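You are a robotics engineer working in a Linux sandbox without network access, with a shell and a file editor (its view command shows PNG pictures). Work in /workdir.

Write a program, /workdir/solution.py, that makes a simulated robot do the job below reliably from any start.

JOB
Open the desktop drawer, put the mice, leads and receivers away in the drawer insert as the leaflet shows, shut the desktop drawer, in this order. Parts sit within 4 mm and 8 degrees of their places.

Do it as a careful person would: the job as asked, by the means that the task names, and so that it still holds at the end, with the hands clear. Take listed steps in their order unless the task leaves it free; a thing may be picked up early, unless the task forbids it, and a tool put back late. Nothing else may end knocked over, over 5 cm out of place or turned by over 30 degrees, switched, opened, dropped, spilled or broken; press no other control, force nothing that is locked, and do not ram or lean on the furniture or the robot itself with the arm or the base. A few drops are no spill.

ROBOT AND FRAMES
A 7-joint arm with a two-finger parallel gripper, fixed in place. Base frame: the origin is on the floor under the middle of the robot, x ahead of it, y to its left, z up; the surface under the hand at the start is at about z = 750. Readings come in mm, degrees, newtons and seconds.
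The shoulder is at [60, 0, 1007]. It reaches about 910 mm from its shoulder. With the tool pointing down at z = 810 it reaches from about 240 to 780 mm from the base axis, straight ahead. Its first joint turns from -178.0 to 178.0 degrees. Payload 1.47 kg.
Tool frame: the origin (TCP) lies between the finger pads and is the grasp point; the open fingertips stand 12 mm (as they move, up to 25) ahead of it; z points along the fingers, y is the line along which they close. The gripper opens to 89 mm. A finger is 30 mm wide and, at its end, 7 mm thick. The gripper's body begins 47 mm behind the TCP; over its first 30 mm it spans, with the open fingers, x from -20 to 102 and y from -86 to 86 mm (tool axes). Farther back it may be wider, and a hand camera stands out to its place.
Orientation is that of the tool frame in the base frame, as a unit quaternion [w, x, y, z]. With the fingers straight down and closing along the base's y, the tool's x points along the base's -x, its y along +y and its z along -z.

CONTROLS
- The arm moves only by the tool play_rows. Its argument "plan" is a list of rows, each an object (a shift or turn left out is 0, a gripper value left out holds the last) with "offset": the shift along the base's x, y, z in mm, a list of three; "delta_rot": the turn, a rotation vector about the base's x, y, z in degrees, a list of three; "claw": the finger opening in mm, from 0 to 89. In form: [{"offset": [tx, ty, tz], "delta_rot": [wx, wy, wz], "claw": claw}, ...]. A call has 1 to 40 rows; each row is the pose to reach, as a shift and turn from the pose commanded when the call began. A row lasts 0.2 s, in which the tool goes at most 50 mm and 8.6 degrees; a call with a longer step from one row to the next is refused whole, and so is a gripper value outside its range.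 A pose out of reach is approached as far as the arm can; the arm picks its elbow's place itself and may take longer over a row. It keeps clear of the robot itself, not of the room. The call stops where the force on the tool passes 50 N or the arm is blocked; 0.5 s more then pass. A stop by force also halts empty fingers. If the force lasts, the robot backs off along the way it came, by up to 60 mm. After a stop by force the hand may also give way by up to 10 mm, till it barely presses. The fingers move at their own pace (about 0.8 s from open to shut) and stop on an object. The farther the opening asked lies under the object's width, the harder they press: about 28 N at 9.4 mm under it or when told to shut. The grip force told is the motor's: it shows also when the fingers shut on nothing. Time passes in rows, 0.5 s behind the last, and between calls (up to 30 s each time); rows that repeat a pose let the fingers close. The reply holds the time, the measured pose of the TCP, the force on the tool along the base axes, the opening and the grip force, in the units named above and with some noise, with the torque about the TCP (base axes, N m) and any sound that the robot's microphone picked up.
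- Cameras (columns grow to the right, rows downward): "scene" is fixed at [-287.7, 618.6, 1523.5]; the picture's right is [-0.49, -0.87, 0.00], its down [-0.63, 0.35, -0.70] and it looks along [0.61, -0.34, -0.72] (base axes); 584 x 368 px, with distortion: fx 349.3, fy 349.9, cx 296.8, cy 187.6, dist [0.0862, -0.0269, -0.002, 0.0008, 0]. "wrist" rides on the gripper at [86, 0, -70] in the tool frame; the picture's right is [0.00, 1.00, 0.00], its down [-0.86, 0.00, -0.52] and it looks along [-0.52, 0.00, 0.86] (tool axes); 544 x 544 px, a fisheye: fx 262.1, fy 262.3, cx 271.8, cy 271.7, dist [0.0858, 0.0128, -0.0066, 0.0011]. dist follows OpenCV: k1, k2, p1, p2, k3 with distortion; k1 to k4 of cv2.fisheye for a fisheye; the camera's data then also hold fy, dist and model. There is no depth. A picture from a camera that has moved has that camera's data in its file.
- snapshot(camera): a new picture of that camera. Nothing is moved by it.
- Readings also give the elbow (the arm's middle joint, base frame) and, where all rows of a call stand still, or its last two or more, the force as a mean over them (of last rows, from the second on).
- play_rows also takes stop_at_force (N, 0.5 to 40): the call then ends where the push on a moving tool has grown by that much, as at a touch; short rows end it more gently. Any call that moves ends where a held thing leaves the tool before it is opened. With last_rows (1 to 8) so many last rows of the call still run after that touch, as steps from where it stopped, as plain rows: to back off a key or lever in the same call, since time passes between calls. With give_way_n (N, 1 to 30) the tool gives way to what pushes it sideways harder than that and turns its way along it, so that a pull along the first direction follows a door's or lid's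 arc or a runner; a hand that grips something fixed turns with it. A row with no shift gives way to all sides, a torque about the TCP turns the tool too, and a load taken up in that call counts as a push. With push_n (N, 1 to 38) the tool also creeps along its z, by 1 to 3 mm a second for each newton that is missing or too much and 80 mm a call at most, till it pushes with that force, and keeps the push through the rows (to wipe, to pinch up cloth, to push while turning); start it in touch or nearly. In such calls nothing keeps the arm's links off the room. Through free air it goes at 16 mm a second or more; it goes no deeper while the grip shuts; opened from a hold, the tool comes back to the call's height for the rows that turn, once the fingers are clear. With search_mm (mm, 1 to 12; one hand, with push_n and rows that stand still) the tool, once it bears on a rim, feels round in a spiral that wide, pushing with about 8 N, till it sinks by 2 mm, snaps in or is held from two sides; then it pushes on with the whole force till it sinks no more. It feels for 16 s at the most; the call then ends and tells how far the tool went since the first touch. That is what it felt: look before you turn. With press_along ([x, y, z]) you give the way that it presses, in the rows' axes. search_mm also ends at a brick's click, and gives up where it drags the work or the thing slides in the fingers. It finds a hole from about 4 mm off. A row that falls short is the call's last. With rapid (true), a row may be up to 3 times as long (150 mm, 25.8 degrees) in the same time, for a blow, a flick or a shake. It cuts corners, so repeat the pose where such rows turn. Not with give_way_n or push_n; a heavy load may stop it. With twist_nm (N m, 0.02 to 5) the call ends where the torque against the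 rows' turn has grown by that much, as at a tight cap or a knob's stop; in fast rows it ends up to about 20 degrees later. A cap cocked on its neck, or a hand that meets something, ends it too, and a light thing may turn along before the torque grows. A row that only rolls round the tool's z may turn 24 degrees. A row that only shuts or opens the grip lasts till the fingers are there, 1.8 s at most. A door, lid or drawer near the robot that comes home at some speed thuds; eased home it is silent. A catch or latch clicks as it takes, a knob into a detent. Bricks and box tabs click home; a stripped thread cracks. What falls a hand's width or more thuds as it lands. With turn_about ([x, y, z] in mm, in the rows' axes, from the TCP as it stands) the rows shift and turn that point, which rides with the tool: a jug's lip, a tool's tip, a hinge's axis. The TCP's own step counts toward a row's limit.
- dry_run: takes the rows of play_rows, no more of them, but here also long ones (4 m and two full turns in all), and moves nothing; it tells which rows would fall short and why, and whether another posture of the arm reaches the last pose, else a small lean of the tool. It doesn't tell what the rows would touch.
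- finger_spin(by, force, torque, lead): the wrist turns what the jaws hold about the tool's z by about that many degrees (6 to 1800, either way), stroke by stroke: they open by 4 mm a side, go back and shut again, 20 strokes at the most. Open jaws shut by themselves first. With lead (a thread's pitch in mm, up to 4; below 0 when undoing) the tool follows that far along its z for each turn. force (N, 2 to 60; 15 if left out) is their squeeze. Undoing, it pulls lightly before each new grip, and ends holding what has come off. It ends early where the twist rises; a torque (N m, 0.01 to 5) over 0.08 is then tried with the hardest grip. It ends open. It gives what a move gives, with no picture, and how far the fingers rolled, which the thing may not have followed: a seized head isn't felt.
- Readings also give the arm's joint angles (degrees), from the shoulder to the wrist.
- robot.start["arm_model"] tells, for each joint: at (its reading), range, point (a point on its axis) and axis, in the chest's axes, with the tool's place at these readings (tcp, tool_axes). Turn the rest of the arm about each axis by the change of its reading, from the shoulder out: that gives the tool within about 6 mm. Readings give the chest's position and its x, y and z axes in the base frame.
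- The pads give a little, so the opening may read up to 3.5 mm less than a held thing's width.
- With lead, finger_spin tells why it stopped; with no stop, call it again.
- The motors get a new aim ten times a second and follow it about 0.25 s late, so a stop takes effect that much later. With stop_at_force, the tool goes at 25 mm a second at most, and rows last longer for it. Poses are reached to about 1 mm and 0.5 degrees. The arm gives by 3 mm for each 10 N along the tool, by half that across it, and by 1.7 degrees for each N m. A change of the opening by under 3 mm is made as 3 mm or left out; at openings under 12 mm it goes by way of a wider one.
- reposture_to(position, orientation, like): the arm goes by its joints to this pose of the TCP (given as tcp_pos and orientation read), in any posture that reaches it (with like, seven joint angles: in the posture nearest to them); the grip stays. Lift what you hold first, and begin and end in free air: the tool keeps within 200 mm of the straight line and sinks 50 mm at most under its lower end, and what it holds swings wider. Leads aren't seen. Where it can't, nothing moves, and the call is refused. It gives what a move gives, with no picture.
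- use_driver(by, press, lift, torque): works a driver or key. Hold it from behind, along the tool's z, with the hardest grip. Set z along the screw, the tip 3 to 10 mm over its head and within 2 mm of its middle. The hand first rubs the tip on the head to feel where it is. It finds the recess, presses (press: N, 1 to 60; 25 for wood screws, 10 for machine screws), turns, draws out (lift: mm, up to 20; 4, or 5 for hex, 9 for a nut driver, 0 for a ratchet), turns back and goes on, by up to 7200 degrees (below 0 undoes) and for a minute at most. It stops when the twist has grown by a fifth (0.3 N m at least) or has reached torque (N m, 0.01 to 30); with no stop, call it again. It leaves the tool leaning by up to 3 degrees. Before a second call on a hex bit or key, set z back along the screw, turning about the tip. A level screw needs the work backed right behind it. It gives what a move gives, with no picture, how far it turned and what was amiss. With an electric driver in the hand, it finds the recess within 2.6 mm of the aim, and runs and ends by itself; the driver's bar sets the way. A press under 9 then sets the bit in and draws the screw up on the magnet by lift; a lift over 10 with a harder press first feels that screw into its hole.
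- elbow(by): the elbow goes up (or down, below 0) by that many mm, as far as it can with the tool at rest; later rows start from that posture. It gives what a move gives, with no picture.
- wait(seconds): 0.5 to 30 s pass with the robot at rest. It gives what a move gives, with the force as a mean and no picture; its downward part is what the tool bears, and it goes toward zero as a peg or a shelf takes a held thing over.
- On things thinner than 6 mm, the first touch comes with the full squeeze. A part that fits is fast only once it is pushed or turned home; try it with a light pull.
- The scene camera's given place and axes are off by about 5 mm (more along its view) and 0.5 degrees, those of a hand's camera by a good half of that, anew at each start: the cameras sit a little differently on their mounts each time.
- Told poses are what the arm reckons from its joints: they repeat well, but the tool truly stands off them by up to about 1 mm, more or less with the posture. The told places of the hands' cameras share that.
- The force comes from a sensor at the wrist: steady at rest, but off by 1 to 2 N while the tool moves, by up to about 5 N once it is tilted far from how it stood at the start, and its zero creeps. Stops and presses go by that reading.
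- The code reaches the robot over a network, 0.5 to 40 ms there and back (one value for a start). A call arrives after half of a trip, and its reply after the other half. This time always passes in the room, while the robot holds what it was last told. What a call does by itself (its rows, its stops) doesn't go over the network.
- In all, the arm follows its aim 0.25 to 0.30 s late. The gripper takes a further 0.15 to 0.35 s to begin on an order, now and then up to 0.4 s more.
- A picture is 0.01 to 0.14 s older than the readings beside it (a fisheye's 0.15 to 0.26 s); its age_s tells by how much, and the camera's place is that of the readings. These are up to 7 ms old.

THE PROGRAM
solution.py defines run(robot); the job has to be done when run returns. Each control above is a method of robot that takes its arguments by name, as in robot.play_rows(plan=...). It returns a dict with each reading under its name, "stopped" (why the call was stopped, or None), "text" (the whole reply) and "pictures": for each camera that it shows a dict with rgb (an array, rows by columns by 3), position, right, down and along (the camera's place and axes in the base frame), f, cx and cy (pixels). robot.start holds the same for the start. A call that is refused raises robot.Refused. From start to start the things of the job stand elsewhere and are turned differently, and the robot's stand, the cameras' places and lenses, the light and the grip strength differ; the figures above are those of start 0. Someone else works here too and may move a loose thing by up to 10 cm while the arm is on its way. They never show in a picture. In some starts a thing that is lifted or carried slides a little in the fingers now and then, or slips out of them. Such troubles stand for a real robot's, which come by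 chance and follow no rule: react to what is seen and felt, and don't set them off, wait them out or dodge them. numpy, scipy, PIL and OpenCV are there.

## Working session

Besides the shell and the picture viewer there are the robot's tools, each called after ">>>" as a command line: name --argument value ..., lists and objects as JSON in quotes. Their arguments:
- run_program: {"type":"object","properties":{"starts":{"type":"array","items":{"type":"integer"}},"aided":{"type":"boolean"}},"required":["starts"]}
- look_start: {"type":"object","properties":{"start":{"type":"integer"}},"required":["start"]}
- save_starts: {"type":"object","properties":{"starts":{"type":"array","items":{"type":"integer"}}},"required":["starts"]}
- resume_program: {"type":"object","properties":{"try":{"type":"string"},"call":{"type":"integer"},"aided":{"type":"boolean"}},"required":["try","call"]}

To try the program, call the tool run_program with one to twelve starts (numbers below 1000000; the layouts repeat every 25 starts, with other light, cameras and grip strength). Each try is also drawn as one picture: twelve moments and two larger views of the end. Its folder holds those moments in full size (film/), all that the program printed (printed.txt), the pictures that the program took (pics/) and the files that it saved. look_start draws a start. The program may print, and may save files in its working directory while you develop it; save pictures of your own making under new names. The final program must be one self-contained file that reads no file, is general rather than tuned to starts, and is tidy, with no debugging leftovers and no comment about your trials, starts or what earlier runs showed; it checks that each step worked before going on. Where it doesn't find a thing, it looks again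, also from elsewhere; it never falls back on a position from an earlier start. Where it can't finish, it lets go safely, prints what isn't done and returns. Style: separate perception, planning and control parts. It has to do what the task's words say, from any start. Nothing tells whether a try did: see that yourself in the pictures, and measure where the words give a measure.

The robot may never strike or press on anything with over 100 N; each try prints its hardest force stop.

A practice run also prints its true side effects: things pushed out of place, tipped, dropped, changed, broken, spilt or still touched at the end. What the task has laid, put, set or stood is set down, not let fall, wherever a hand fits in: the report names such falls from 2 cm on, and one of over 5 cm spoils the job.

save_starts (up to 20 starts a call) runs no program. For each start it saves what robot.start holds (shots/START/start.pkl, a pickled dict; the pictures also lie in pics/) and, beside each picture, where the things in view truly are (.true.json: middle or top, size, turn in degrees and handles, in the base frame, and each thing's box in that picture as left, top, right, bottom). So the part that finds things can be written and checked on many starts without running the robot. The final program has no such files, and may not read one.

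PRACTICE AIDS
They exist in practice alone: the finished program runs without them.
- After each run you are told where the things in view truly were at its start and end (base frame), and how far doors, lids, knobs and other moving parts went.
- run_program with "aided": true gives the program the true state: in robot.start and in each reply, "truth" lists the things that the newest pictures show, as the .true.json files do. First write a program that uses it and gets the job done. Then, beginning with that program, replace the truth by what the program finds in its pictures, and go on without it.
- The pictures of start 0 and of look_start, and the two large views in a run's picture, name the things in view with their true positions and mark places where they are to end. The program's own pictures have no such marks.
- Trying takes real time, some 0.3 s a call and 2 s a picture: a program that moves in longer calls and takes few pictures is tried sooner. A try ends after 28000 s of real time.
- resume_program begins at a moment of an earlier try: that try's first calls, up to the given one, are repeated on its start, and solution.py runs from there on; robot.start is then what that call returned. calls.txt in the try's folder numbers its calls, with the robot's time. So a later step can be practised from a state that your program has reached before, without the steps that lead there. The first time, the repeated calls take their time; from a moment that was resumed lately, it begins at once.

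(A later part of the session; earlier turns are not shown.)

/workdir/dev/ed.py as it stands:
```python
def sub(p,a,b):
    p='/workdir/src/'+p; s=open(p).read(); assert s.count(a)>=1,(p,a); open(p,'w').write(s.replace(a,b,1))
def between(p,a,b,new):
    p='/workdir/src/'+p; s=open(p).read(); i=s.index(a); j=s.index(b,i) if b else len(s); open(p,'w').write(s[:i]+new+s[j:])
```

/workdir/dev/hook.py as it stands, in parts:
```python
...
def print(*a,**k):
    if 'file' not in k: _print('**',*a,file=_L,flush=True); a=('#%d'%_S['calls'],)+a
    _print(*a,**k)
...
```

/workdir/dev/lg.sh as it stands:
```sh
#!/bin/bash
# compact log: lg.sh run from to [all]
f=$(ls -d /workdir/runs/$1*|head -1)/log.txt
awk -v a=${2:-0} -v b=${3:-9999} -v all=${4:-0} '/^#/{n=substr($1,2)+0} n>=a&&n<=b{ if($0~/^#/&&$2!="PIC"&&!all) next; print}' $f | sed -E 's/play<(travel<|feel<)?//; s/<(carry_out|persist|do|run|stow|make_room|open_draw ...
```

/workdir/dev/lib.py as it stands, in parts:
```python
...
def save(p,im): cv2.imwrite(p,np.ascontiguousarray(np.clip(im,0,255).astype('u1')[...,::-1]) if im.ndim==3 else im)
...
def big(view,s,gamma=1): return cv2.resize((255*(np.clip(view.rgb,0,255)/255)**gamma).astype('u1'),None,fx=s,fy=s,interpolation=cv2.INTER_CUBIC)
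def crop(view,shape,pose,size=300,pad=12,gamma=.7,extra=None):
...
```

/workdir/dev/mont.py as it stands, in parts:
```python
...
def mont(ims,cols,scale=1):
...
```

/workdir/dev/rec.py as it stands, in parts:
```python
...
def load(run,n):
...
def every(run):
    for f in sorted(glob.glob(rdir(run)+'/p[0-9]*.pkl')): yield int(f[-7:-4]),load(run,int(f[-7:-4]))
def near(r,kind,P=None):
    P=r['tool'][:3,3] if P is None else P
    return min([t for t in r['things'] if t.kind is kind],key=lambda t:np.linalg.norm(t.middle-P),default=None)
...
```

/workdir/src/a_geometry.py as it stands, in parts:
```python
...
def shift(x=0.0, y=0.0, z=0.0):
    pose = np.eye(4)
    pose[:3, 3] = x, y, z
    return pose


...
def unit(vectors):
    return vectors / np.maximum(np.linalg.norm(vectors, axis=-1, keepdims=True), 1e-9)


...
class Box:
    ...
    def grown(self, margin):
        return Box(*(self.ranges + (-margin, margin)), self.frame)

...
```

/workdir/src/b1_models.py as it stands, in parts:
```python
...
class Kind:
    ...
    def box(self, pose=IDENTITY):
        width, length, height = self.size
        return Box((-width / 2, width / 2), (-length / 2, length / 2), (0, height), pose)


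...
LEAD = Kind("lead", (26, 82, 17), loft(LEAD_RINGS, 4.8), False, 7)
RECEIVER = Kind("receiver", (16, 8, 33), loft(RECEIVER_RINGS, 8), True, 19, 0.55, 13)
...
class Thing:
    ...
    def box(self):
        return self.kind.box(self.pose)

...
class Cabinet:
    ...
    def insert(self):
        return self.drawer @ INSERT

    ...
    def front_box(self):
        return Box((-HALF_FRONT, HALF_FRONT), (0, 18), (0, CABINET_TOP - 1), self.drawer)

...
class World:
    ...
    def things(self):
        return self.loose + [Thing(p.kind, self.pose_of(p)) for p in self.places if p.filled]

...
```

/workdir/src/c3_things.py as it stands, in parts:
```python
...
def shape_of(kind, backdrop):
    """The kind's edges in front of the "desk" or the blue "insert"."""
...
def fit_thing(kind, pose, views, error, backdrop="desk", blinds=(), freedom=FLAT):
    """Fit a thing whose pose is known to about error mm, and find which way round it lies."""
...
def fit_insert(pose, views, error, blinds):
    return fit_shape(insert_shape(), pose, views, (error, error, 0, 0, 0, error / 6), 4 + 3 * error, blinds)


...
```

>>> run_program --starts '[22,7,19,2,16,17]' --aided true

```text
start 22: the program ran to its end; ended at 216 s after 86 calls; force stops 0; side effects: none; picture: runs/014_start22/film.png
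truly, at the start (base frame, mm): desktop drawer middle [673.0, 20.0, 780.0], slid to 0.0 (shut 0.0, open 165.0); white travel mouse middle [312.0, 84.0, 766.0], turned -76.0 degrees; white travel mouse middle [639.0, 454.0, 766.0], turned -123.0 degrees; black travel mouse middle [510.0, -20.0, 766.0], turned 32.0 degrees; black travel mouse middle [347.0, -348.0, 766.0], turned -24.0 degrees; tied lead middle [500.0, 113.0, 758.0], turned 100.0 degrees; white receiver middle [383.0, 330.0, 775.0], turned -110.0 degrees; tied lead middle [334.0, -34.0, 758.0], turned 94.0 degrees; white receiver middle [367.0, 289.0, 775.0], turned -110.0 degrees; leaflet middle [736.0, 33.0, 971.0], turned -90.0 degrees; receiver stand middle [375.0, 310.0, 760.0], turned -110.0 degrees
truly, at the end (base frame, mm): desktop drawer middle [508.0, 20.0, 780.0], slid to 165.0 (shut 0.0, open 165.0); white travel mouse middle [350.0, 31.0, 766.0], turned -72.0 degrees; white travel mouse middle [639.0, 454.0, 766.0], turned -123.0 degrees; black travel mouse middle [381.0, -103.0, 766.0], turned -90.0 degrees; black travel mouse middle [347.0, -348.0, 766.0], turned -24.0 degrees; tied lead middle [383.0, 179.0, 758.0], turned -90.0 degrees; white receiver middle [383.0, 330.0, 775.0], turned -110.0 degrees; tied lead middle [334.0, -34.0, 758.0], turned 94.0 degrees; white receiver middle [367.0, 289.0, 775.0], turned -110.0 degrees; receiver stand middle [375.0, 310.0, 760.0], turned -110.0 degrees; leaflet middle [736.0, 33.0, 971.0], turned -90.0 degrees
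truly, parts that move: desktop drawer slides from 0 (shut) to 165 (open) mm: 0 at the start, 0 to 165 on the way, 165 at the end
#64 Looking again, as the hand has met something.
#82 Looking again, as the arm fell short of where it should go.
#84 Giving up, as the arm fell short of where it should go.
le("the arm fell short of where it should go")
<run_path>.Trouble: the arm fell short of where it should go

During handling of the above exception, another exception occurred:

Traceback (most recent call last):
  File "solution.py", line 1788, in run
    try: _run(robot)
         ~~~~^^^^^^^
  File "solution.py", line 1704, in run
    job.free_hand()
    ~~~~~~~~~~~~~^^
  File "solution.py", line 1643, in free_hand
    arm.move(raised(arm.pose, LOOK_HEIGHT))
    ~~~~~~~~^^^^^^^^^^^^^^^^^^^^^^^^^^^^^^^
  File "solution.py", line 1256, in move
    self.travel([Leg(start, goal) for start, goal in zip((self.aim, *poses), poses)], step)
    ~~~~~~~~~~~^^^^^^^^^^^^^^^^^^^^^^^^^^^^^^^^^^^^^^^^^^^^^^^^^^^^^^^^^^^^^^^^^^^^^^^^^^^^
  File "solution.py", line 1253, in travel
    raise Trouble("the arm fell short of where it should go")
<run_path>.Trouble: the arm fell short of where it should go

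calls 86 pics 20 cpu 63 wall 297

start 7: the program ran to its end; ended at 349 s after 127 calls; force stops 0; side effects: none; picture: runs/014_start7/film.png
truly, at the start (base frame, mm): desktop drawer middle [603.0, 419.0, 780.0], slid to 0.0 (shut 0.0, open 165.0); white travel mouse middle [341.0, 393.0, 766.0], turned 83.0 degrees; white travel mouse middle [277.0, 635.0, 766.0], turned -65.0 degrees; black travel mouse middle [703.0, -76.0, 766.0], turned -28.0 degrees; black travel mouse middle [549.0, 154.0, 766.0], turned 63.0 degrees; tied lead middle [506.0, 32.0, 758.0], turned -82.0 degrees; white receiver middle [239.0, 259.0, 775.0], turned -38.0 degrees; tied lead middle [525.0, 342.0, 758.0], turned -138.0 degrees; white receiver middle [274.0, 232.0, 775.0], turned -38.0 degrees
truly, at the end (base frame, mm): desktop drawer middle [603.0, 419.0, 780.0], slid to 0.0 (shut 0.0, open 165.0); white travel mouse middle [229.0, 386.0, 766.0], turned -45.0 degrees; white travel mouse middle [277.0, 635.0, 766.0], turned -65.0 degrees; black travel mouse middle [703.0, -76.0, 766.0], turned -28.0 degrees; black travel mouse middle [549.0, 154.0, 766.0], turned 63.0 degrees; tied lead middle [506.0, 32.0, 758.0], turned -82.0 degrees; white receiver middle [239.0, 259.0, 775.0], turned -38.0 degrees; tied lead middle [525.0, 342.0, 758.0], turned -138.0 degrees; white receiver middle [274.0, 232.0, 775.0], turned -38.0 degrees; leaflet middle [628.0, 474.0, 971.0], turned -46.0 degrees; receiver stand middle [257.0, 245.0, 760.0], turned -38.0 degrees
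truly, parts that move: desktop drawer slides from 0 (shut) to 165 (open) mm: 0 at the start, 0 to 0 on the way, 0 at the end
#31 Looking again, as the lead is no longer where it was.
#46 Looking again, as the lead is no longer where it was.
#61 Looking again, as the lead is no longer where it was.
#86 Looking again, as the lead is no longer where it was.
#101 Looking again, as the lead is no longer where it was.
#126 Giving up, as the lead is no longer where it was.
calls 127 pics 42 cpu 146 wall 432

start 19: the program ran to its end; ended at 819 s after 350 calls; force stops 0; side effects: none; picture: runs/014_start19/film.png
truly, at the start (base frame, mm): desktop drawer middle [638.0, 454.0, 780.0], slid to 0.0 (shut 0.0, open 165.0); white travel mouse middle [182.0, 561.0, 766.0], turned 153.0 degrees; white travel mouse middle [178.0, 405.0, 766.0], turned 33.0 degrees; black travel mouse middle [541.0, 270.0, 766.0], turned 120.0 degrees; black travel mouse middle [604.0, 122.0, 766.0], turned -5.0 degrees; tied lead middle [458.0, 352.0, 758.0], turned 75.0 degrees; white receiver middle [314.0, 464.0, 775.0], turned -67.0 degrees; tied lead middle [758.0, -63.0, 758.0], turned -138.0 degrees; white receiver middle [331.0, 423.0, 775.0], turned -67.0 degrees
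truly, at the end (base frame, mm): desktop drawer middle [522.0, 338.0, 780.0], slid to 164.8 (shut 0.0, open 165.0); white travel mouse middle [512.0, 389.0, 784.0], turned -45.0 degrees; white travel mouse middle [453.0, 449.0, 784.0], turned -45.0 degrees; black travel mouse middle [572.0, 329.0, 784.0], turned -45.0 degrees; black travel mouse middle [632.0, 269.0, 784.0], turned -45.0 degrees; tied lead middle [417.0, 513.0, 779.0], turned -46.0 degrees; white receiver middle [280.0, 436.0, 775.0], turned -67.0 degrees; tied lead middle [698.0, 234.0, 779.0], turned -44.0 degrees; white receiver middle [372.0, 468.0, 782.0], turned -46.0 degrees; receiver stand middle [288.0, 416.0, 760.0], turned -67.0 degrees; drawer insert middle [546.0, 362.0, 769.0], turned -45.0 degrees; leaflet middle [680.0, 505.0, 971.0], turned -45.0 degrees
truly, parts that move: desktop drawer slides from 0 (shut) to 165 (open) mm: 0 at the start, 0 to 165 on the way, 164.8 at the end
#207 Looking again, as the receiver is no longer where it was.
#236 Looking again, as the receiver is no longer where it was.
#266 Looking again, as the receiver is no longer where it was.
#297 Looking again, as the receiver is no longer where it was.
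#327 Looking again, as the receiver is no longer where it was.
#348 Giving up, as the receiver is no longer where it was.
calls 350 pics 99 cpu 208 wall 904

start 2: the program ran to its end; ended at 847 s after 278 calls; force stops 0; side effects: none; picture: runs/014_start2/film.png
truly, at the start (base frame, mm): desktop drawer middle [673.0, -80.0, 780.0], slid to 0.0 (shut 0.0, open 165.0); white travel mouse middle [434.0, 154.0, 766.0], turned 49.0 degrees; white travel mouse middle [324.0, 24.0, 766.0], turned -171.0 degrees; black travel mouse middle [332.0, -234.0, 766.0], turned -164.0 degrees; black travel mouse middle [382.0, -473.0, 766.0], turned -146.0 degrees; tied lead middle [516.0, -290.0, 758.0], turned 94.0 degrees; white receiver middle [459.0, 45.0, 775.0], turned -84.0 degrees; tied lead middle [530.0, -205.0, 758.0], turned 110.0 degrees; white receiver middle [464.0, 2.0, 775.0], turned -84.0 degrees; leaflet middle [733.0, -90.0, 971.0], turned -91.0 degrees; receiver stand middle [461.0, 23.0, 760.0], turned -84.0 degrees
truly, at the end (base frame, mm): desktop drawer middle [508.0, -80.0, 780.0], slid to 165.0 (shut 0.0, open 165.0); white travel mouse middle [538.0, 46.0, 784.0], turned -90.0 degrees; white travel mouse middle [538.0, -38.0, 784.0], turned -90.0 degrees; black travel mouse middle [332.0, -234.0, 766.0], turned -164.0 degrees; black travel mouse middle [382.0, -473.0, 766.0], turned -146.0 degrees; tied lead middle [518.0, -420.0, 758.0], turned -90.0 degrees; white receiver middle [430.0, 45.0, 775.0], turned -90.0 degrees; tied lead middle [384.0, -160.0, 758.0], turned -90.0 degrees; white receiver middle [430.0, 2.0, 775.0], turned -90.0 degrees
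truly, parts that move: desktop drawer slides from 0 (shut) to 165 (open) mm: 0 at the start, 0 to 165 on the way, 165 at the end
#57 Looking again, as the thing slipped out of the fingers.
#158 Looking again, as a black mouse is not to be seen.
#183 Looking again, as a black mouse is not to be seen.
#206 Looking again, as a black mouse is not to be seen.
#230 Looking again, as a black mouse is not to be seen.
#254 Looking again, as a black mouse is not to be seen.
#277 Giving up, as a black mouse is not to be seen.
calls 278 pics 86 cpu 490 wall 1124

start 16: the program ran to its end; ended at 637 s after 279 calls; force stops 0; side effects: none; picture: runs/014_start16/film.png
truly, at the start (base frame, mm): desktop drawer middle [497.0, 525.0, 780.0], slid to 0.0 (shut 0.0, open 165.0); white travel mouse middle [184.0, 704.0, 766.0], turned 144.0 degrees; white travel mouse middle [4.0, 711.0, 766.0], turned 141.0 degrees; black travel mouse middle [425.0, 370.0, 766.0], turned -159.0 degrees; black travel mouse middle [617.0, 53.0, 766.0], turned -4.0 degrees; tied lead middle [373.0, 253.0, 758.0], turned 106.0 degrees; white receiver middle [193.0, 429.0, 775.0], turned -55.0 degrees; tied lead middle [645.0, 228.0, 758.0], turned -9.0 degrees; white receiver middle [219.0, 393.0, 775.0], turned -55.0 degrees
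truly, at the end (base frame, mm): desktop drawer middle [497.0, 525.0, 780.0], slid to 0.0 (shut 0.0, open 165.0); receiver stand middle [206.0, 410.0, 760.0], turned -55.0 degrees; leaflet middle [540.0, 568.0, 971.0], turned -45.0 degrees
truly, parts that move: desktop drawer slides from 0 (shut) to 165 (open) mm: 0 at the start, 0 to 165 on the way, 0 at the end
#20 Looking again, as the thing slipped out of the fingers.
#128 Looking again, as the thing slipped out of the fingers.
#145 Looking again, as the black mouse is no longer where it was.
#279 Done.
calls 279 pics 71 cpu 118 wall 701

start 17: the program ran to its end; ended at 536 s after 247 calls; force stops 0; side effects: none; picture: runs/014_start17/film.png
truly, at the start (base frame, mm): desktop drawer middle [567.0, 454.0, 780.0], slid to 0.0 (shut 0.0, open 165.0); white travel mouse middle [322.0, 353.0, 766.0], turned -164.0 degrees; white travel mouse middle [281.0, 575.0, 766.0], turned 169.0 degrees; black travel mouse middle [559.0, 64.0, 766.0], turned 13.0 degrees; black travel mouse middle [590.0, 227.0, 766.0], turned -148.0 degrees; tied lead middle [460.0, 210.0, 758.0], turned 60.0 degrees; white receiver middle [145.0, 376.0, 775.0], turned -32.0 degrees; tied lead middle [505.0, 330.0, 758.0], turned 12.0 degrees; white receiver middle [183.0, 353.0, 775.0], turned -32.0 degrees
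truly, at the end (base frame, mm): desktop drawer middle [567.0, 454.0, 780.0], slid to -0.0 (shut 0.0, open 165.0); leaflet middle [625.0, 482.0, 971.0], turned -46.0 degrees; receiver stand middle [164.0, 365.0, 760.0], turned -31.0 degrees
truly, parts that move: desktop drawer slides from 0 (shut) to 165 (open) mm: 0 at the start, 0 to 165 on the way, -0 at the end
#247 Done.
calls 247 pics 55 cpu 63 wall 572
```

```bash
cd /workdir
dev/lg.sh 014_start22 58 90 1 | cut -c1-190; grep -h feel_in runs/014*/log.txt | grep -v "^#" | awk '{$1="";print}' | sed -E 's/ +/ /g' | sort | tr '\n' ';'
```

```text
#58 PIC 14 views_from<check_drawer
 fit_insert 0.90 seen 1.00 change [-0.7 -0.8 0. 0. 0. -0.1]
 fit white mouse 0.32 seen 1.00 change [0.6 0. 1.4] err [-5.9 232.8 18. 0. 0. -12.5]
 fit white mouse 0.28 seen 1.00 change [-3.6 0.8 -0.3] err [71.7 214.3 18. 0. 0. -14.1]
 fit black mouse 0.21 seen 1.00 change [0.7 0.3 3.3] err [-80.9 156. 18. 0. 0. 3.4]
 fit black mouse 0.26 seen 1.00 change [1.2 -0.1 -4.7] err [3.6 155.8 18. 0. 0. -4.6]
 fit lead 0.19 seen 1.00 change [1.8 -0.8 -3.9] err [-37.9 173.5 21. 0. 0. -3.8]
 fit lead 0.26 seen 1.00 change [-0.4 -0.8 0.9] err [-158.2 -212.7 21. 0. 0. 177. ]
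 fit receiver 0.25 seen 1.00 change [-0.7 -5.9 -2.7] err [24.4 136.9 7.5 0. 0. 17.4]
 fit receiver 0.33 seen 1.00 change [4.1 -6.2 -7. ] err [400.9 274.4 7.5 0. 0. 13.1]
 find_things []
== TRANSFER white mouse [-64.7 -300.7 13. ] -> [-126. -75.7 -0. ] place az90 lean0 cost 2.6
#59 t161 open_to<reach_for 3 [481.1 139.3 940.1] e[-0.6 -0.4 -0. ] w 69.8 g 0.0 F [-0.2, -0.5, 0.3] j [-24 -23 46 147 16 28 9] 
#60 t162 keep_elbow_up<go<reach_for 0 [481.2 139.3 940.1] w 69.8 g 0.1 F [-0.1, -0.4, 0.1] j [-19 -21 40 147 11 27 13] 
#61 t166 go<reach_for 14 [301.2 82.6 836.3] e[0.4 0.1 -0.3] w 69.8 g 0.1 F [-0.2, -0.5, 0.5] j [-2 -34 25 169 19 44 -8] 
#62 PIC 15 look_at<reach_for
 fit lead 0.78 seen 1.00 change [-0.2 0.7 0.2] err [0.7 0.5 0.5 0. 0. 0.2]
 fit lead 0.74 seen 1.00 change [1.2 -1.3 0.5] err [0.5 -1.9 0.5 0. 0. 0.7]
 fit white mouse 0.92 seen 1.00 change [2.9 0.5 0.5] err [-37.9 -13.9 0. 0. 0. -3.3]
#63 t168 move<reach_for 5 [302.3 80.3 836.6] e[0.4 0.7 -0. ] w 69.8 g 0.0 F [-0.4, -0.6, 0.6] j [-2 -34 25 169 19 44 -9] 
#64 t170 creep<take 11 [302. 80.1 794.9] e[0.1 0.5 13.3] w 69.8 g 0.0 F [-0.3, -0.6, 0.6] j [-3 -24 27 171 20 32 -9] TOUCH 10
** Looking again, as the hand has met something.
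#65 t172 open_to<free_hand 3 [301.9 80.1 794.9] e[-0.1 0. 0. ] w 79.9 g 0.1 F [-0.1, -0.7, 0.6] j [-3 -24 27 171 20 32 -9] 
#66 t173 move<free_hand 6 [302.3 79.6 850.1] e[0.4 -0.5 0.2] w 79.9 g 0.0 F [-0.3, -0.5, 0.4] j [-2 -36 23 168 18 48 -9] 
#67 t177 go<views_from<check_drawer<survey 14 [482.2 140.4 939.6] e[0.1 -0.1 -0.4] w 79.9 g 0.0 F [-0.1, -0.1, 0.3] j [-17 -20 38 147 9 27 15] 
#68 t178 open_to<views_from<check_drawer<survey 3 [482.1 140.5 939.7] e[0. -0. -0.2] w 88.9 g 0.0 F [-0.1, -0.4, 0.3] j [-17 -20 38 147 9 27 15] 
#69 PIC 16 views_from<check_drawer<survey
#70 t179 keep_elbow_up<go<views_from<check_drawer<survey 0 [482.2 140.5 939.6] w 88.9 g 0.1 F [-0.1, -0.3, 0.3] j [0 -17 21 147 -4 27 24] 
#71 t182 go<views_from<check_drawer<survey 9 [482.5 -100.2 940.2] e[-0. -0.7 0.2] w 88.9 g 0.1 F [-0.1, -0.4, 0.3] j [-3 -19 -12 149 5 26 -19] 
#72 PIC 17 views_from<check_drawer<survey
 fit_insert 0.85 seen 1.00 change [-0. -0.2 0. 0. 0. 0. ]
 fit white mouse 0.29 seen 1.00 change [0.1 0.7 -3.7] err [-52.2 213.4 18. 0. 0. -21.6]
 fit white mouse 0.31 seen 1.00 change [-3.9 0.5 -0.4] err [23.9 188.7 18. 0. 0. -18.3]
 fit black mouse 0.20 seen 1.00 change [0.7 -0.3 2.6] err [-81. 155.2 18. 0. 0. 2.7]
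 fit black mouse 0.26 seen 1.00 change [1.1 0.1 -4.1] err [3.4 155.8 18. 0. 0. -4. ]
 fit lead 0.18 seen 1.00 change [-1.1 -0.5 -0.2] err [-40.8 173.5 21. 0. 0. -0.1]
 fit lead 0.24 seen 1.00 change [-0. -0.7 0.3] err [-158.4 -212.5 21. 0. 0. 176.4]
 fit receiver 0.20 seen 1.00 change [-4.1 -5.6 -8.1] err [21.2 135.7 7.5 0. 0. 12. ]
 fit receiver 0.17 seen 1.00 change [-1.2 -0.3 -7.5] err [393.9 277.9 7.5 0. 0. 12.6]
 find_things []
#73 t188 go<views_from<survey 15 [442.5 -299.8 1040.2] e[-0.4 -0.3 0.2] w 88.9 g 0.1 F [-0.1, -0.6, 0.4] j [-10 -8 -30 116 6 60 -43] 
#74 PIC 18 views_from<survey
#75 t189 keep_elbow_up<go<views_from<survey 0 [442.7 -299.7 1040.5] w 88.9 g 0.0 F [-0.2, -0.5, 0.3] j [-10 -8 -30 116 6 60 -43] 
#76 t193 go<views_from<survey 17 [422.8 20.7 1040.1] e[0.5 0.2 0.1] w 88.9 g 0.2 F [-0.2, -0.6, 0.3] j [-1 -34 4 140 2 60 2] 
#77 PIC 19 views_from<survey
#78 t196 go<views_from<survey 12 [441.7 341. 1039.4] e[0. 0.5 -0.6] w 88.9 g 0.0 F [-0.4, -0.6, 0.3] j [6 -2 39 110 -10 62 49] 
#79 PIC 20 views_from<survey
 find_things ['white mouse[636. 453.]', 'white mouse[349. 32.]', 'lead[382. 180.]', 'lead[334. -33.]', 'receiver stand[374. 310.]', 'black mouse[346. -346.]', 'black mous
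 receivers_in 2
== TRANSFER white mouse [-432.1 24.8 -33.2] -> [-126. -75.9 -0. ] place az90 lean28 cost 5.3
#80 t208 open_to<reach_for 3 [441.8 340.6 1039.4] e[0.1 0. -0.5] w 69.8 g 0.1 F [-0.3, -0.7, 0.4] j [6 -2 39 110 -10 62 49] 
#81 t208 keep_elbow_up<go<reach_for 0 [441.8 340.5 1039.4] w 69.8 g 0.1 F [-0.2, -0.8, 0.5] j [6 -2 39 110 -10 62 49] 
#82 t211 go<reach_for 17 [607.8 447.1 1040.2] e[-20. -11.4 199.1] w 69.8 g 0.1 F [-0.3, -0.4, 0.4] j [46 60 17 18 -42 97 76] 
** Looking again, as the arm fell short of where it should go.
#83 t212 open_to<free_hand 3 [608.5 447.3 1039.5] e[0.7 0.2 -0.7] w 79.9 g 0.1 F [-0.2, -0.4, 0.4] j [45 60 17 20 -42 96 77] 
#84 t213 move<free_hand 6 [607.4 445.3 1044.7] e[-1.1 -2. -49.8] w 79.9 g 0.0 F [-0.2, -0.4, 0.2] j [46 55 8 27 -33 93 77] 
** Giving up, as the arm fell short of where it should go.
#85 t215 open_to<free_hand 3 [607.4 445.3 1044.6] e[0. 0. -0.1] w 88.9 g 0.0 F [-0.2, -0.5, 0.3] j [46 55 8 27 -33 93 77] 
#86 t216 move<free_hand 6 [606.6 445.1 1049.8] e[-0.8 -0.2 -49.8] w 88.9 g 0.1 F [-0.4, -0.4, 0.0] j [47 58 7 22 -32 95 75] 
Traceback (most recent call last):
 File "solution.py", line 1699, in run
 job.do()
 ~~~~~~^^
 File "solution.py", line 1620, in do
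 self.persist(self.stow, kind)
 ~~~~~~~~~~~~^^^^^^^^^^^^^^^^^
 File "solution.py", line 1634, in persist
 self.free_hand()
 ~~~~~~~~~~~~~~^^
 File "solution.py", line 1643, in free_hand
 arm.move(raised(arm.pose, LOOK_HEIGHT))
 ~~~~~~~~^^^^^^^^^^^^^^^^^^^^^^^^^^^^^^^
 File "solution.py", line 1256, in move
 self.travel([Leg(start, goal) for start, goal in zip((self.aim, *poses), poses)], step)
 ~~~~~~~~~~~^^^^^^^^^^^^^^^^^^^^^^^^^^^^^^^^^^^^^^^^^^^^^^^^^^^^^^^^^^^^^^^^^^^^^^^^^^^^
 File "solution.py", line 1253, in travel
 raise Trouble("the arm fell short of where it should go")
_path>.Trouble: the arm fell short of where it should go

During handling of the above exception, another exception occurred:

Traceback (most recent call last):
 File "solution.py", line 1788, in run
 try: _run(robot)
 ~~~~^^^^^^^
 File "solution.py", line 1704, in run
 job.free_hand()
 ~~~~~~~~~~~~~^^
 File "solution.py", line 1643, in free_hand
 arm.move(raised(arm.pose, LOOK_HEIGHT))
 ~~~~~~~~^^^^^^^^^^^^^^^^^^^^^^^^^^^^^^^
 File "solution.py", line 1256, in move
 self.travel([Leg(start, goal) for start, goal in zip((self.aim, *poses), poses)], step)
 ~~~~~~~~~~~^^^^^^^^^^^^^^^^^^^^^^^^^^^^^^^^^^^^^^^^^^^^^^^^^^^^^^^^^^^^^^^^^^^^^^^^^^^^
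 File "solution.py", line 1253, in travel
 raise Trouble("the arm fell short of where it should go")
_path>.Trouble: the arm fell short of where it should go

 black mouse True probes 1 at [ 0.3 0.4 -0.5]; black mouse True probes 1 at [ 0.5 -0.3 -0.5]; black mouse True probes 1 at [ 0.6 0.1 -0.7]; black mouse True probes 1 at [-0. 0.2 -0.5]; black mouse True probes 1 at [-0.2 -0.4 -0.3]; black mouse True probes 1 at [-0.4 -0.2 -0.6]; lead True probes 1 at [ 0. -0.1 -0.4]; lead True probes 1 at [ 0. -0.2 -0.4]; lead True probes 1 at [ 0.2 0.4 -0.2]; lead True probes 1 at [ 0.3 -0. 1.4]; lead True probes 1 at [0.2 0. 0.8]; lead True probes 1 at [0.4 0.3 0.4]; receiver True probes 3 at [-0.8 -0. -0.4]; receiver True probes 3 at [-1. -0.1 -0.1]; receiver True probes 3 at [0. 0.3 0.4]; receiver True probes 7 at [-1.1 0. -0.7]; receiver True probes 7 at [-1.3 0.2 -1.3]; white mouse True probes 1 at [ 0.3 0.2 -0.1]; white mouse True probes 1 at [ 0.4 0.2 -0.2]; white mouse True probes 1 at [ 0.5 -0.5 -0.6]; white mouse True probes 1 at [ 0.6 -0.1 -0. ]; white mouse True probes 1 at [-0.4 -0.5 -0.6]; white mouse True probes 1 at [-0.4 -0.5 2.7]; white mouse True probes 1 at [-0.6 0. -0.8]; white mouse True probes 1 at [0.6 0.1 0.1];
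```

```bash
cd /workdir; python - <<'EOF'
import sys; sys.path.insert(0,'dev')
from rec import *
print(os.listdir('runs/014_start22/film'))
ims=[]
r=load('014_start22',16);print(r['who']);ims.append(big(r['view'],.75,.7))
for run,k in (('014_start7',LEAD),('014_start19',RECEIVER)):
  for n,r in every(run):
    if r['who'].startswith('wrist<take') and r['extra']['kind']==k.name:
        t=near(r,k);ims.append(crop(r['view'],shape_of(k,'desk'),t.pose,408,45,.6));print(run,n);break
save('v/a.png',mont(ims,3))
EOF
dev/lg.sh 014_start7 26 32; dev/lg.sh 014_start19 200 208
```

```text
['11_216s.png', '06_101s.png', '09_161s.png', '05_85s.png', '02_49s.png', '04_72s.png', '00_0s.png', '03_60s.png', '10_189s.png', '08_140s.png', '01_7s.png', '07_122s.png']
wrist<views_from<check_drawer<survey<persist<do
014_start7 9
014_start19 44
#26 PIC 8 look_at<reach_for
 fit lead 0.71 seen 1.00 change [0.9 0.2 -0. ] err [-0.3 -0. 0.5 0. 0. 0. ]
#31 PIC 9 take
 fit lead 0.48 seen 0.20 change [-0.2 -0.1 -0.6] err [-0.4 -0.1 0.5 0. 0. -0.6]
** Looking again, as the lead is no longer where it was.
#201 PIC 46 wrist
 fit receiver 0.76 seen 1.00 change [-0.2 0. -2.1] err [0.9 0.3 0.5 0. 0. -1.2]
== TRANSFER receiver [-240.8 -206.8 158.2] -> [198. -118.5 180. ] place az-90 lean0 cost 3.7
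#204 PIC 47 look_at<reach_for
 fit receiver stand 0.62 seen 0.66 change [0.2 0.4 -0.2] err [-0.7 0.8 0. 0. 0. -0.1]
 fit receiver 0.76 seen 1.00 change [-0.5 0.4 -0.2] err [0.8 -0. 0.5 0. 0. -0.3]
#207 PIC 48 take
 fit receiver 0.00 seen 0.00 change [0. 0. 0.] err [0.8 -0. 0.5 0. 0. -0.3]
** Looking again, as the receiver is no longer where it was.
```

View /workdir/v/a.png

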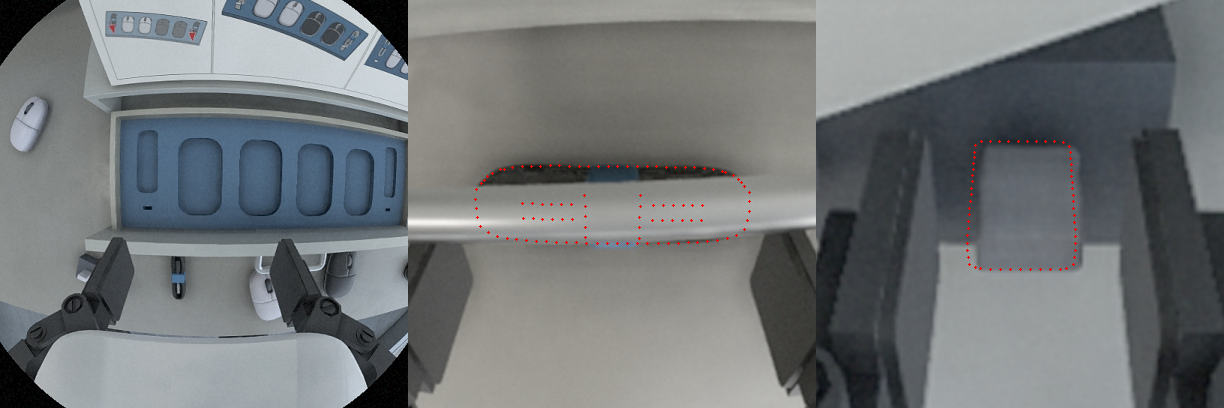

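```bash
cd /workdir; python - <<'EOF'
import sys; sys.path.insert(0,'dev')
from rec import *
from collections import defaultdict
R=defaultdict(list)
for run in '012_start0 014_start16 014_start17 014_start19'.split():
  seen=set()
  for n,r in every(run):
    if not r['extra'] or r['extra']['kind']!='receiver' or 'views_from' in r['who']: continue
    w=r['who'].split('<')[1];key=(w,r['extra']['place'])
    if key in seen: continue
    seen.add(key);v=r['view'];X=unit(r['tool'][:3,0]*(1,1,0));t=near(r,RECEIVER)
    if w!='put_into':
        f=fit_thing(RECEIVER,t.pose@shift(z=.5),[v],1,'desk',[r['world'].cabinet.front_box()])
        if f.support>.5: R[w].append((f.pose-t.pose)[:3,3]@X)
        if w=='carry_out':
            R['seated vs slot fit'].append((f.pose-slot)[:3,3]@X);R['slot fit vs truth'].append((slot-t.pose)[:3,3]@X)
    else:
        W=r['world'];p=W.places[r['extra']['place']]
        f=fit_insert(W.cabinet.insert,[v],1.5,[W.cabinet.front_box(),RECEIVER.box(t.pose).grown(1)]+[t.box.grown(3) for t in W.things()]);slot=f.pose@p.local
for k,a in R.items(): print(k,np.round(a,1),np.mean(a).round(2))
ims=[]
for n,r in every('014_start2'):
    if n in (3,4,5): ims.append(big(r['view'],.9,.7))
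save('v/a.png',mont(ims,3))
EOF
grep find_things runs/014_start2/log.txt | cut -c1-220 | head -8;  dev/lg.sh 014_start2 40 60 1 | cut -c1-150 | sed -E 's/ j \[[^]]*\]//'| grep -v open_to
```

```text
look_at [-0.5 -1.2 -0.9 -0.8 -0.7 -0.4 -0.2 -0. ] -0.6
carry_out [-0.4 -0.5 -0.1  0.1 -1.  -0.9  0.3] -0.35
seated vs slot fit [-0.1 -0.4 -0.5  0.3 -1.  -0.1 -0. ] -0.24
slot fit vs truth [-0.3 -0.1  0.4 -0.2  0.1 -0.9  0.3] -0.1
take [-1.3 -1.2 -1.  -0.6 -0.8] -0.98
    find_things ['lead[ 516. -290.]', 'lead[ 531. -205.]', 'white mouse[434. 154.]', 'white mouse[324.  23.]']
    find_things ['lead[ 531. -205.]', 'lead[ 516. -290.]', 'white mouse[434. 154.]', 'white mouse[324.  23.]']
    find_things ['white mouse[394. 160.]', 'lead[ 385. -161.]', 'lead[ 519. -420.]', 'white mouse[325.  23.]']
    find_things ['white mouse[393. 159.]', 'lead[ 385. -161.]', 'lead[ 519. -420.]', 'white mouse[325.  23.]']
    find_things ['white mouse[385. 159.]', 'lead[ 519. -421.]', 'lead[ 385. -161.]', 'white mouse[325.  23.]']
    find_things ['white mouse[385. 159.]', 'lead[ 385. -161.]', 'lead[ 519. -420.]', 'white mouse[324.  23.]']
    find_things []
    find_things ['white mouse[537.  46.]', 'white mouse[538. -35.]']
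#40 t134 creep<take 12 [515.1 -290.2 781.9] e[0.5 0.2 0. ] w 40.0 g 0.1 F [-0.2, 0.0, 0.5] 
#41 PIC 13 take
 fit lead 0.65 seen 1.00 change [0.5 -0.7 -0. ] err [0.1 0.6 0.5 0. 0. -0.4]
#42 t136 shut_on<take 3 [515.2 -290.2 782. ] e[0.5 0.2 0.1] w 26.0 g 28.0 F [0.0, 0.2, 0.6] 
#43 t137 creep<take 3 [514.7 -290.4 797.5] e[0.1 0. 0.6] w 26.0 g 28.5 F [-0.1, -0.1, 0.1] 
#44 t143 go<put_on_desk 26 [519.8 -420.5 797.3] e[-0. -0.6 0.3] w 26.0 g 27.7 F [0.2, -0.1, -0.2] 
#45 t145 put_on_desk 8 [519.8 -420.3 782.4] e[-0. -0.4 4.5] w 26.0 g 27.9 F [-0.5, 0.2, 0.6] TOUCH 8
#47 t149 move<let_go<put_on_desk 6 [519.9 -420.1 837.3] e[0.1 0.2 -0.1] w 40.0 g 0.0 F [0.0, 0.1, 0.2] 
== TRANSFER white mouse [-234.1 -179.6 139.1] -> [-240. -230. -0.] desk az90 lean0 cost 0.0
#49 t152 keep_elbow_up<go<reach_for 0 [519.8 -420. 837.2] w 70.0 g 0.2 F [0.0, -0.2, 0.1] 
#50 t158 go<reach_for 26 [433.2 154.5 836.3] e[-0.3 0.5 -0.3] w 70.0 g 0.1 F [-0.2, -0.1, 0.1] 
#51 PIC 14 look_at<reach_for
 fit white mouse 0.88 seen 1.00 change [0.7 1. 0. ] err [0.3 1.3 0. 0. 0. 0.3]
#52 t160 move<reach_for 5 [433.6 155.5 836.6] e[0.4 0.4 -0. ] w 70.0 g 0.1 F [0.1, 0.0, 0.0] 
#53 t162 creep<take 11 [432.8 154.9 781.6] e[-0.4 -0.2 -0. ] w 70.0 g 0.0 F [-0.1, 0.1, 0.1] 
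#54 PIC 15 take
 fit white mouse 0.77 seen 1.00 change [0.2 -0.5 0.2] err [0.5 0.8 0. 0. 0. 0.5]
#55 t164 shut_on<take 3 [432.8 155. 781.8] e[-0.4 -0. 0.2] w 56.0 g 28.3 F [0.1, 0.1, 0.5] 
#56 t165 creep<take 3 [432.6 154.9 796.7] e[-0.6 -0.2 0.1] w 56.0 g 27.8 F [-0.3, 0.0, -0.6] 
#57 t170 go<put_on_desk 21 [391.1 159.8 801. ] e[8. 0.1 4.4] w 41.6 g 0.3 F [0.3, 0.2, 0.4] stopped in row 18: the held thin
** Looking again, as the thing slipped out of the fingers.
#59 t173 move<free_hand 6 [390.3 159.7 854.4] e[-0.5 -0.1 -0.5] w 51.2 g 0.0 F [-0.1, 0.3, 0.0] 
#60 t175 keep_elbow_up<go<views_from<survey 0 [390.4 159.6 854.3] w 51.2 g 0.1 F [0.0, 0.2, 0.0] 
```

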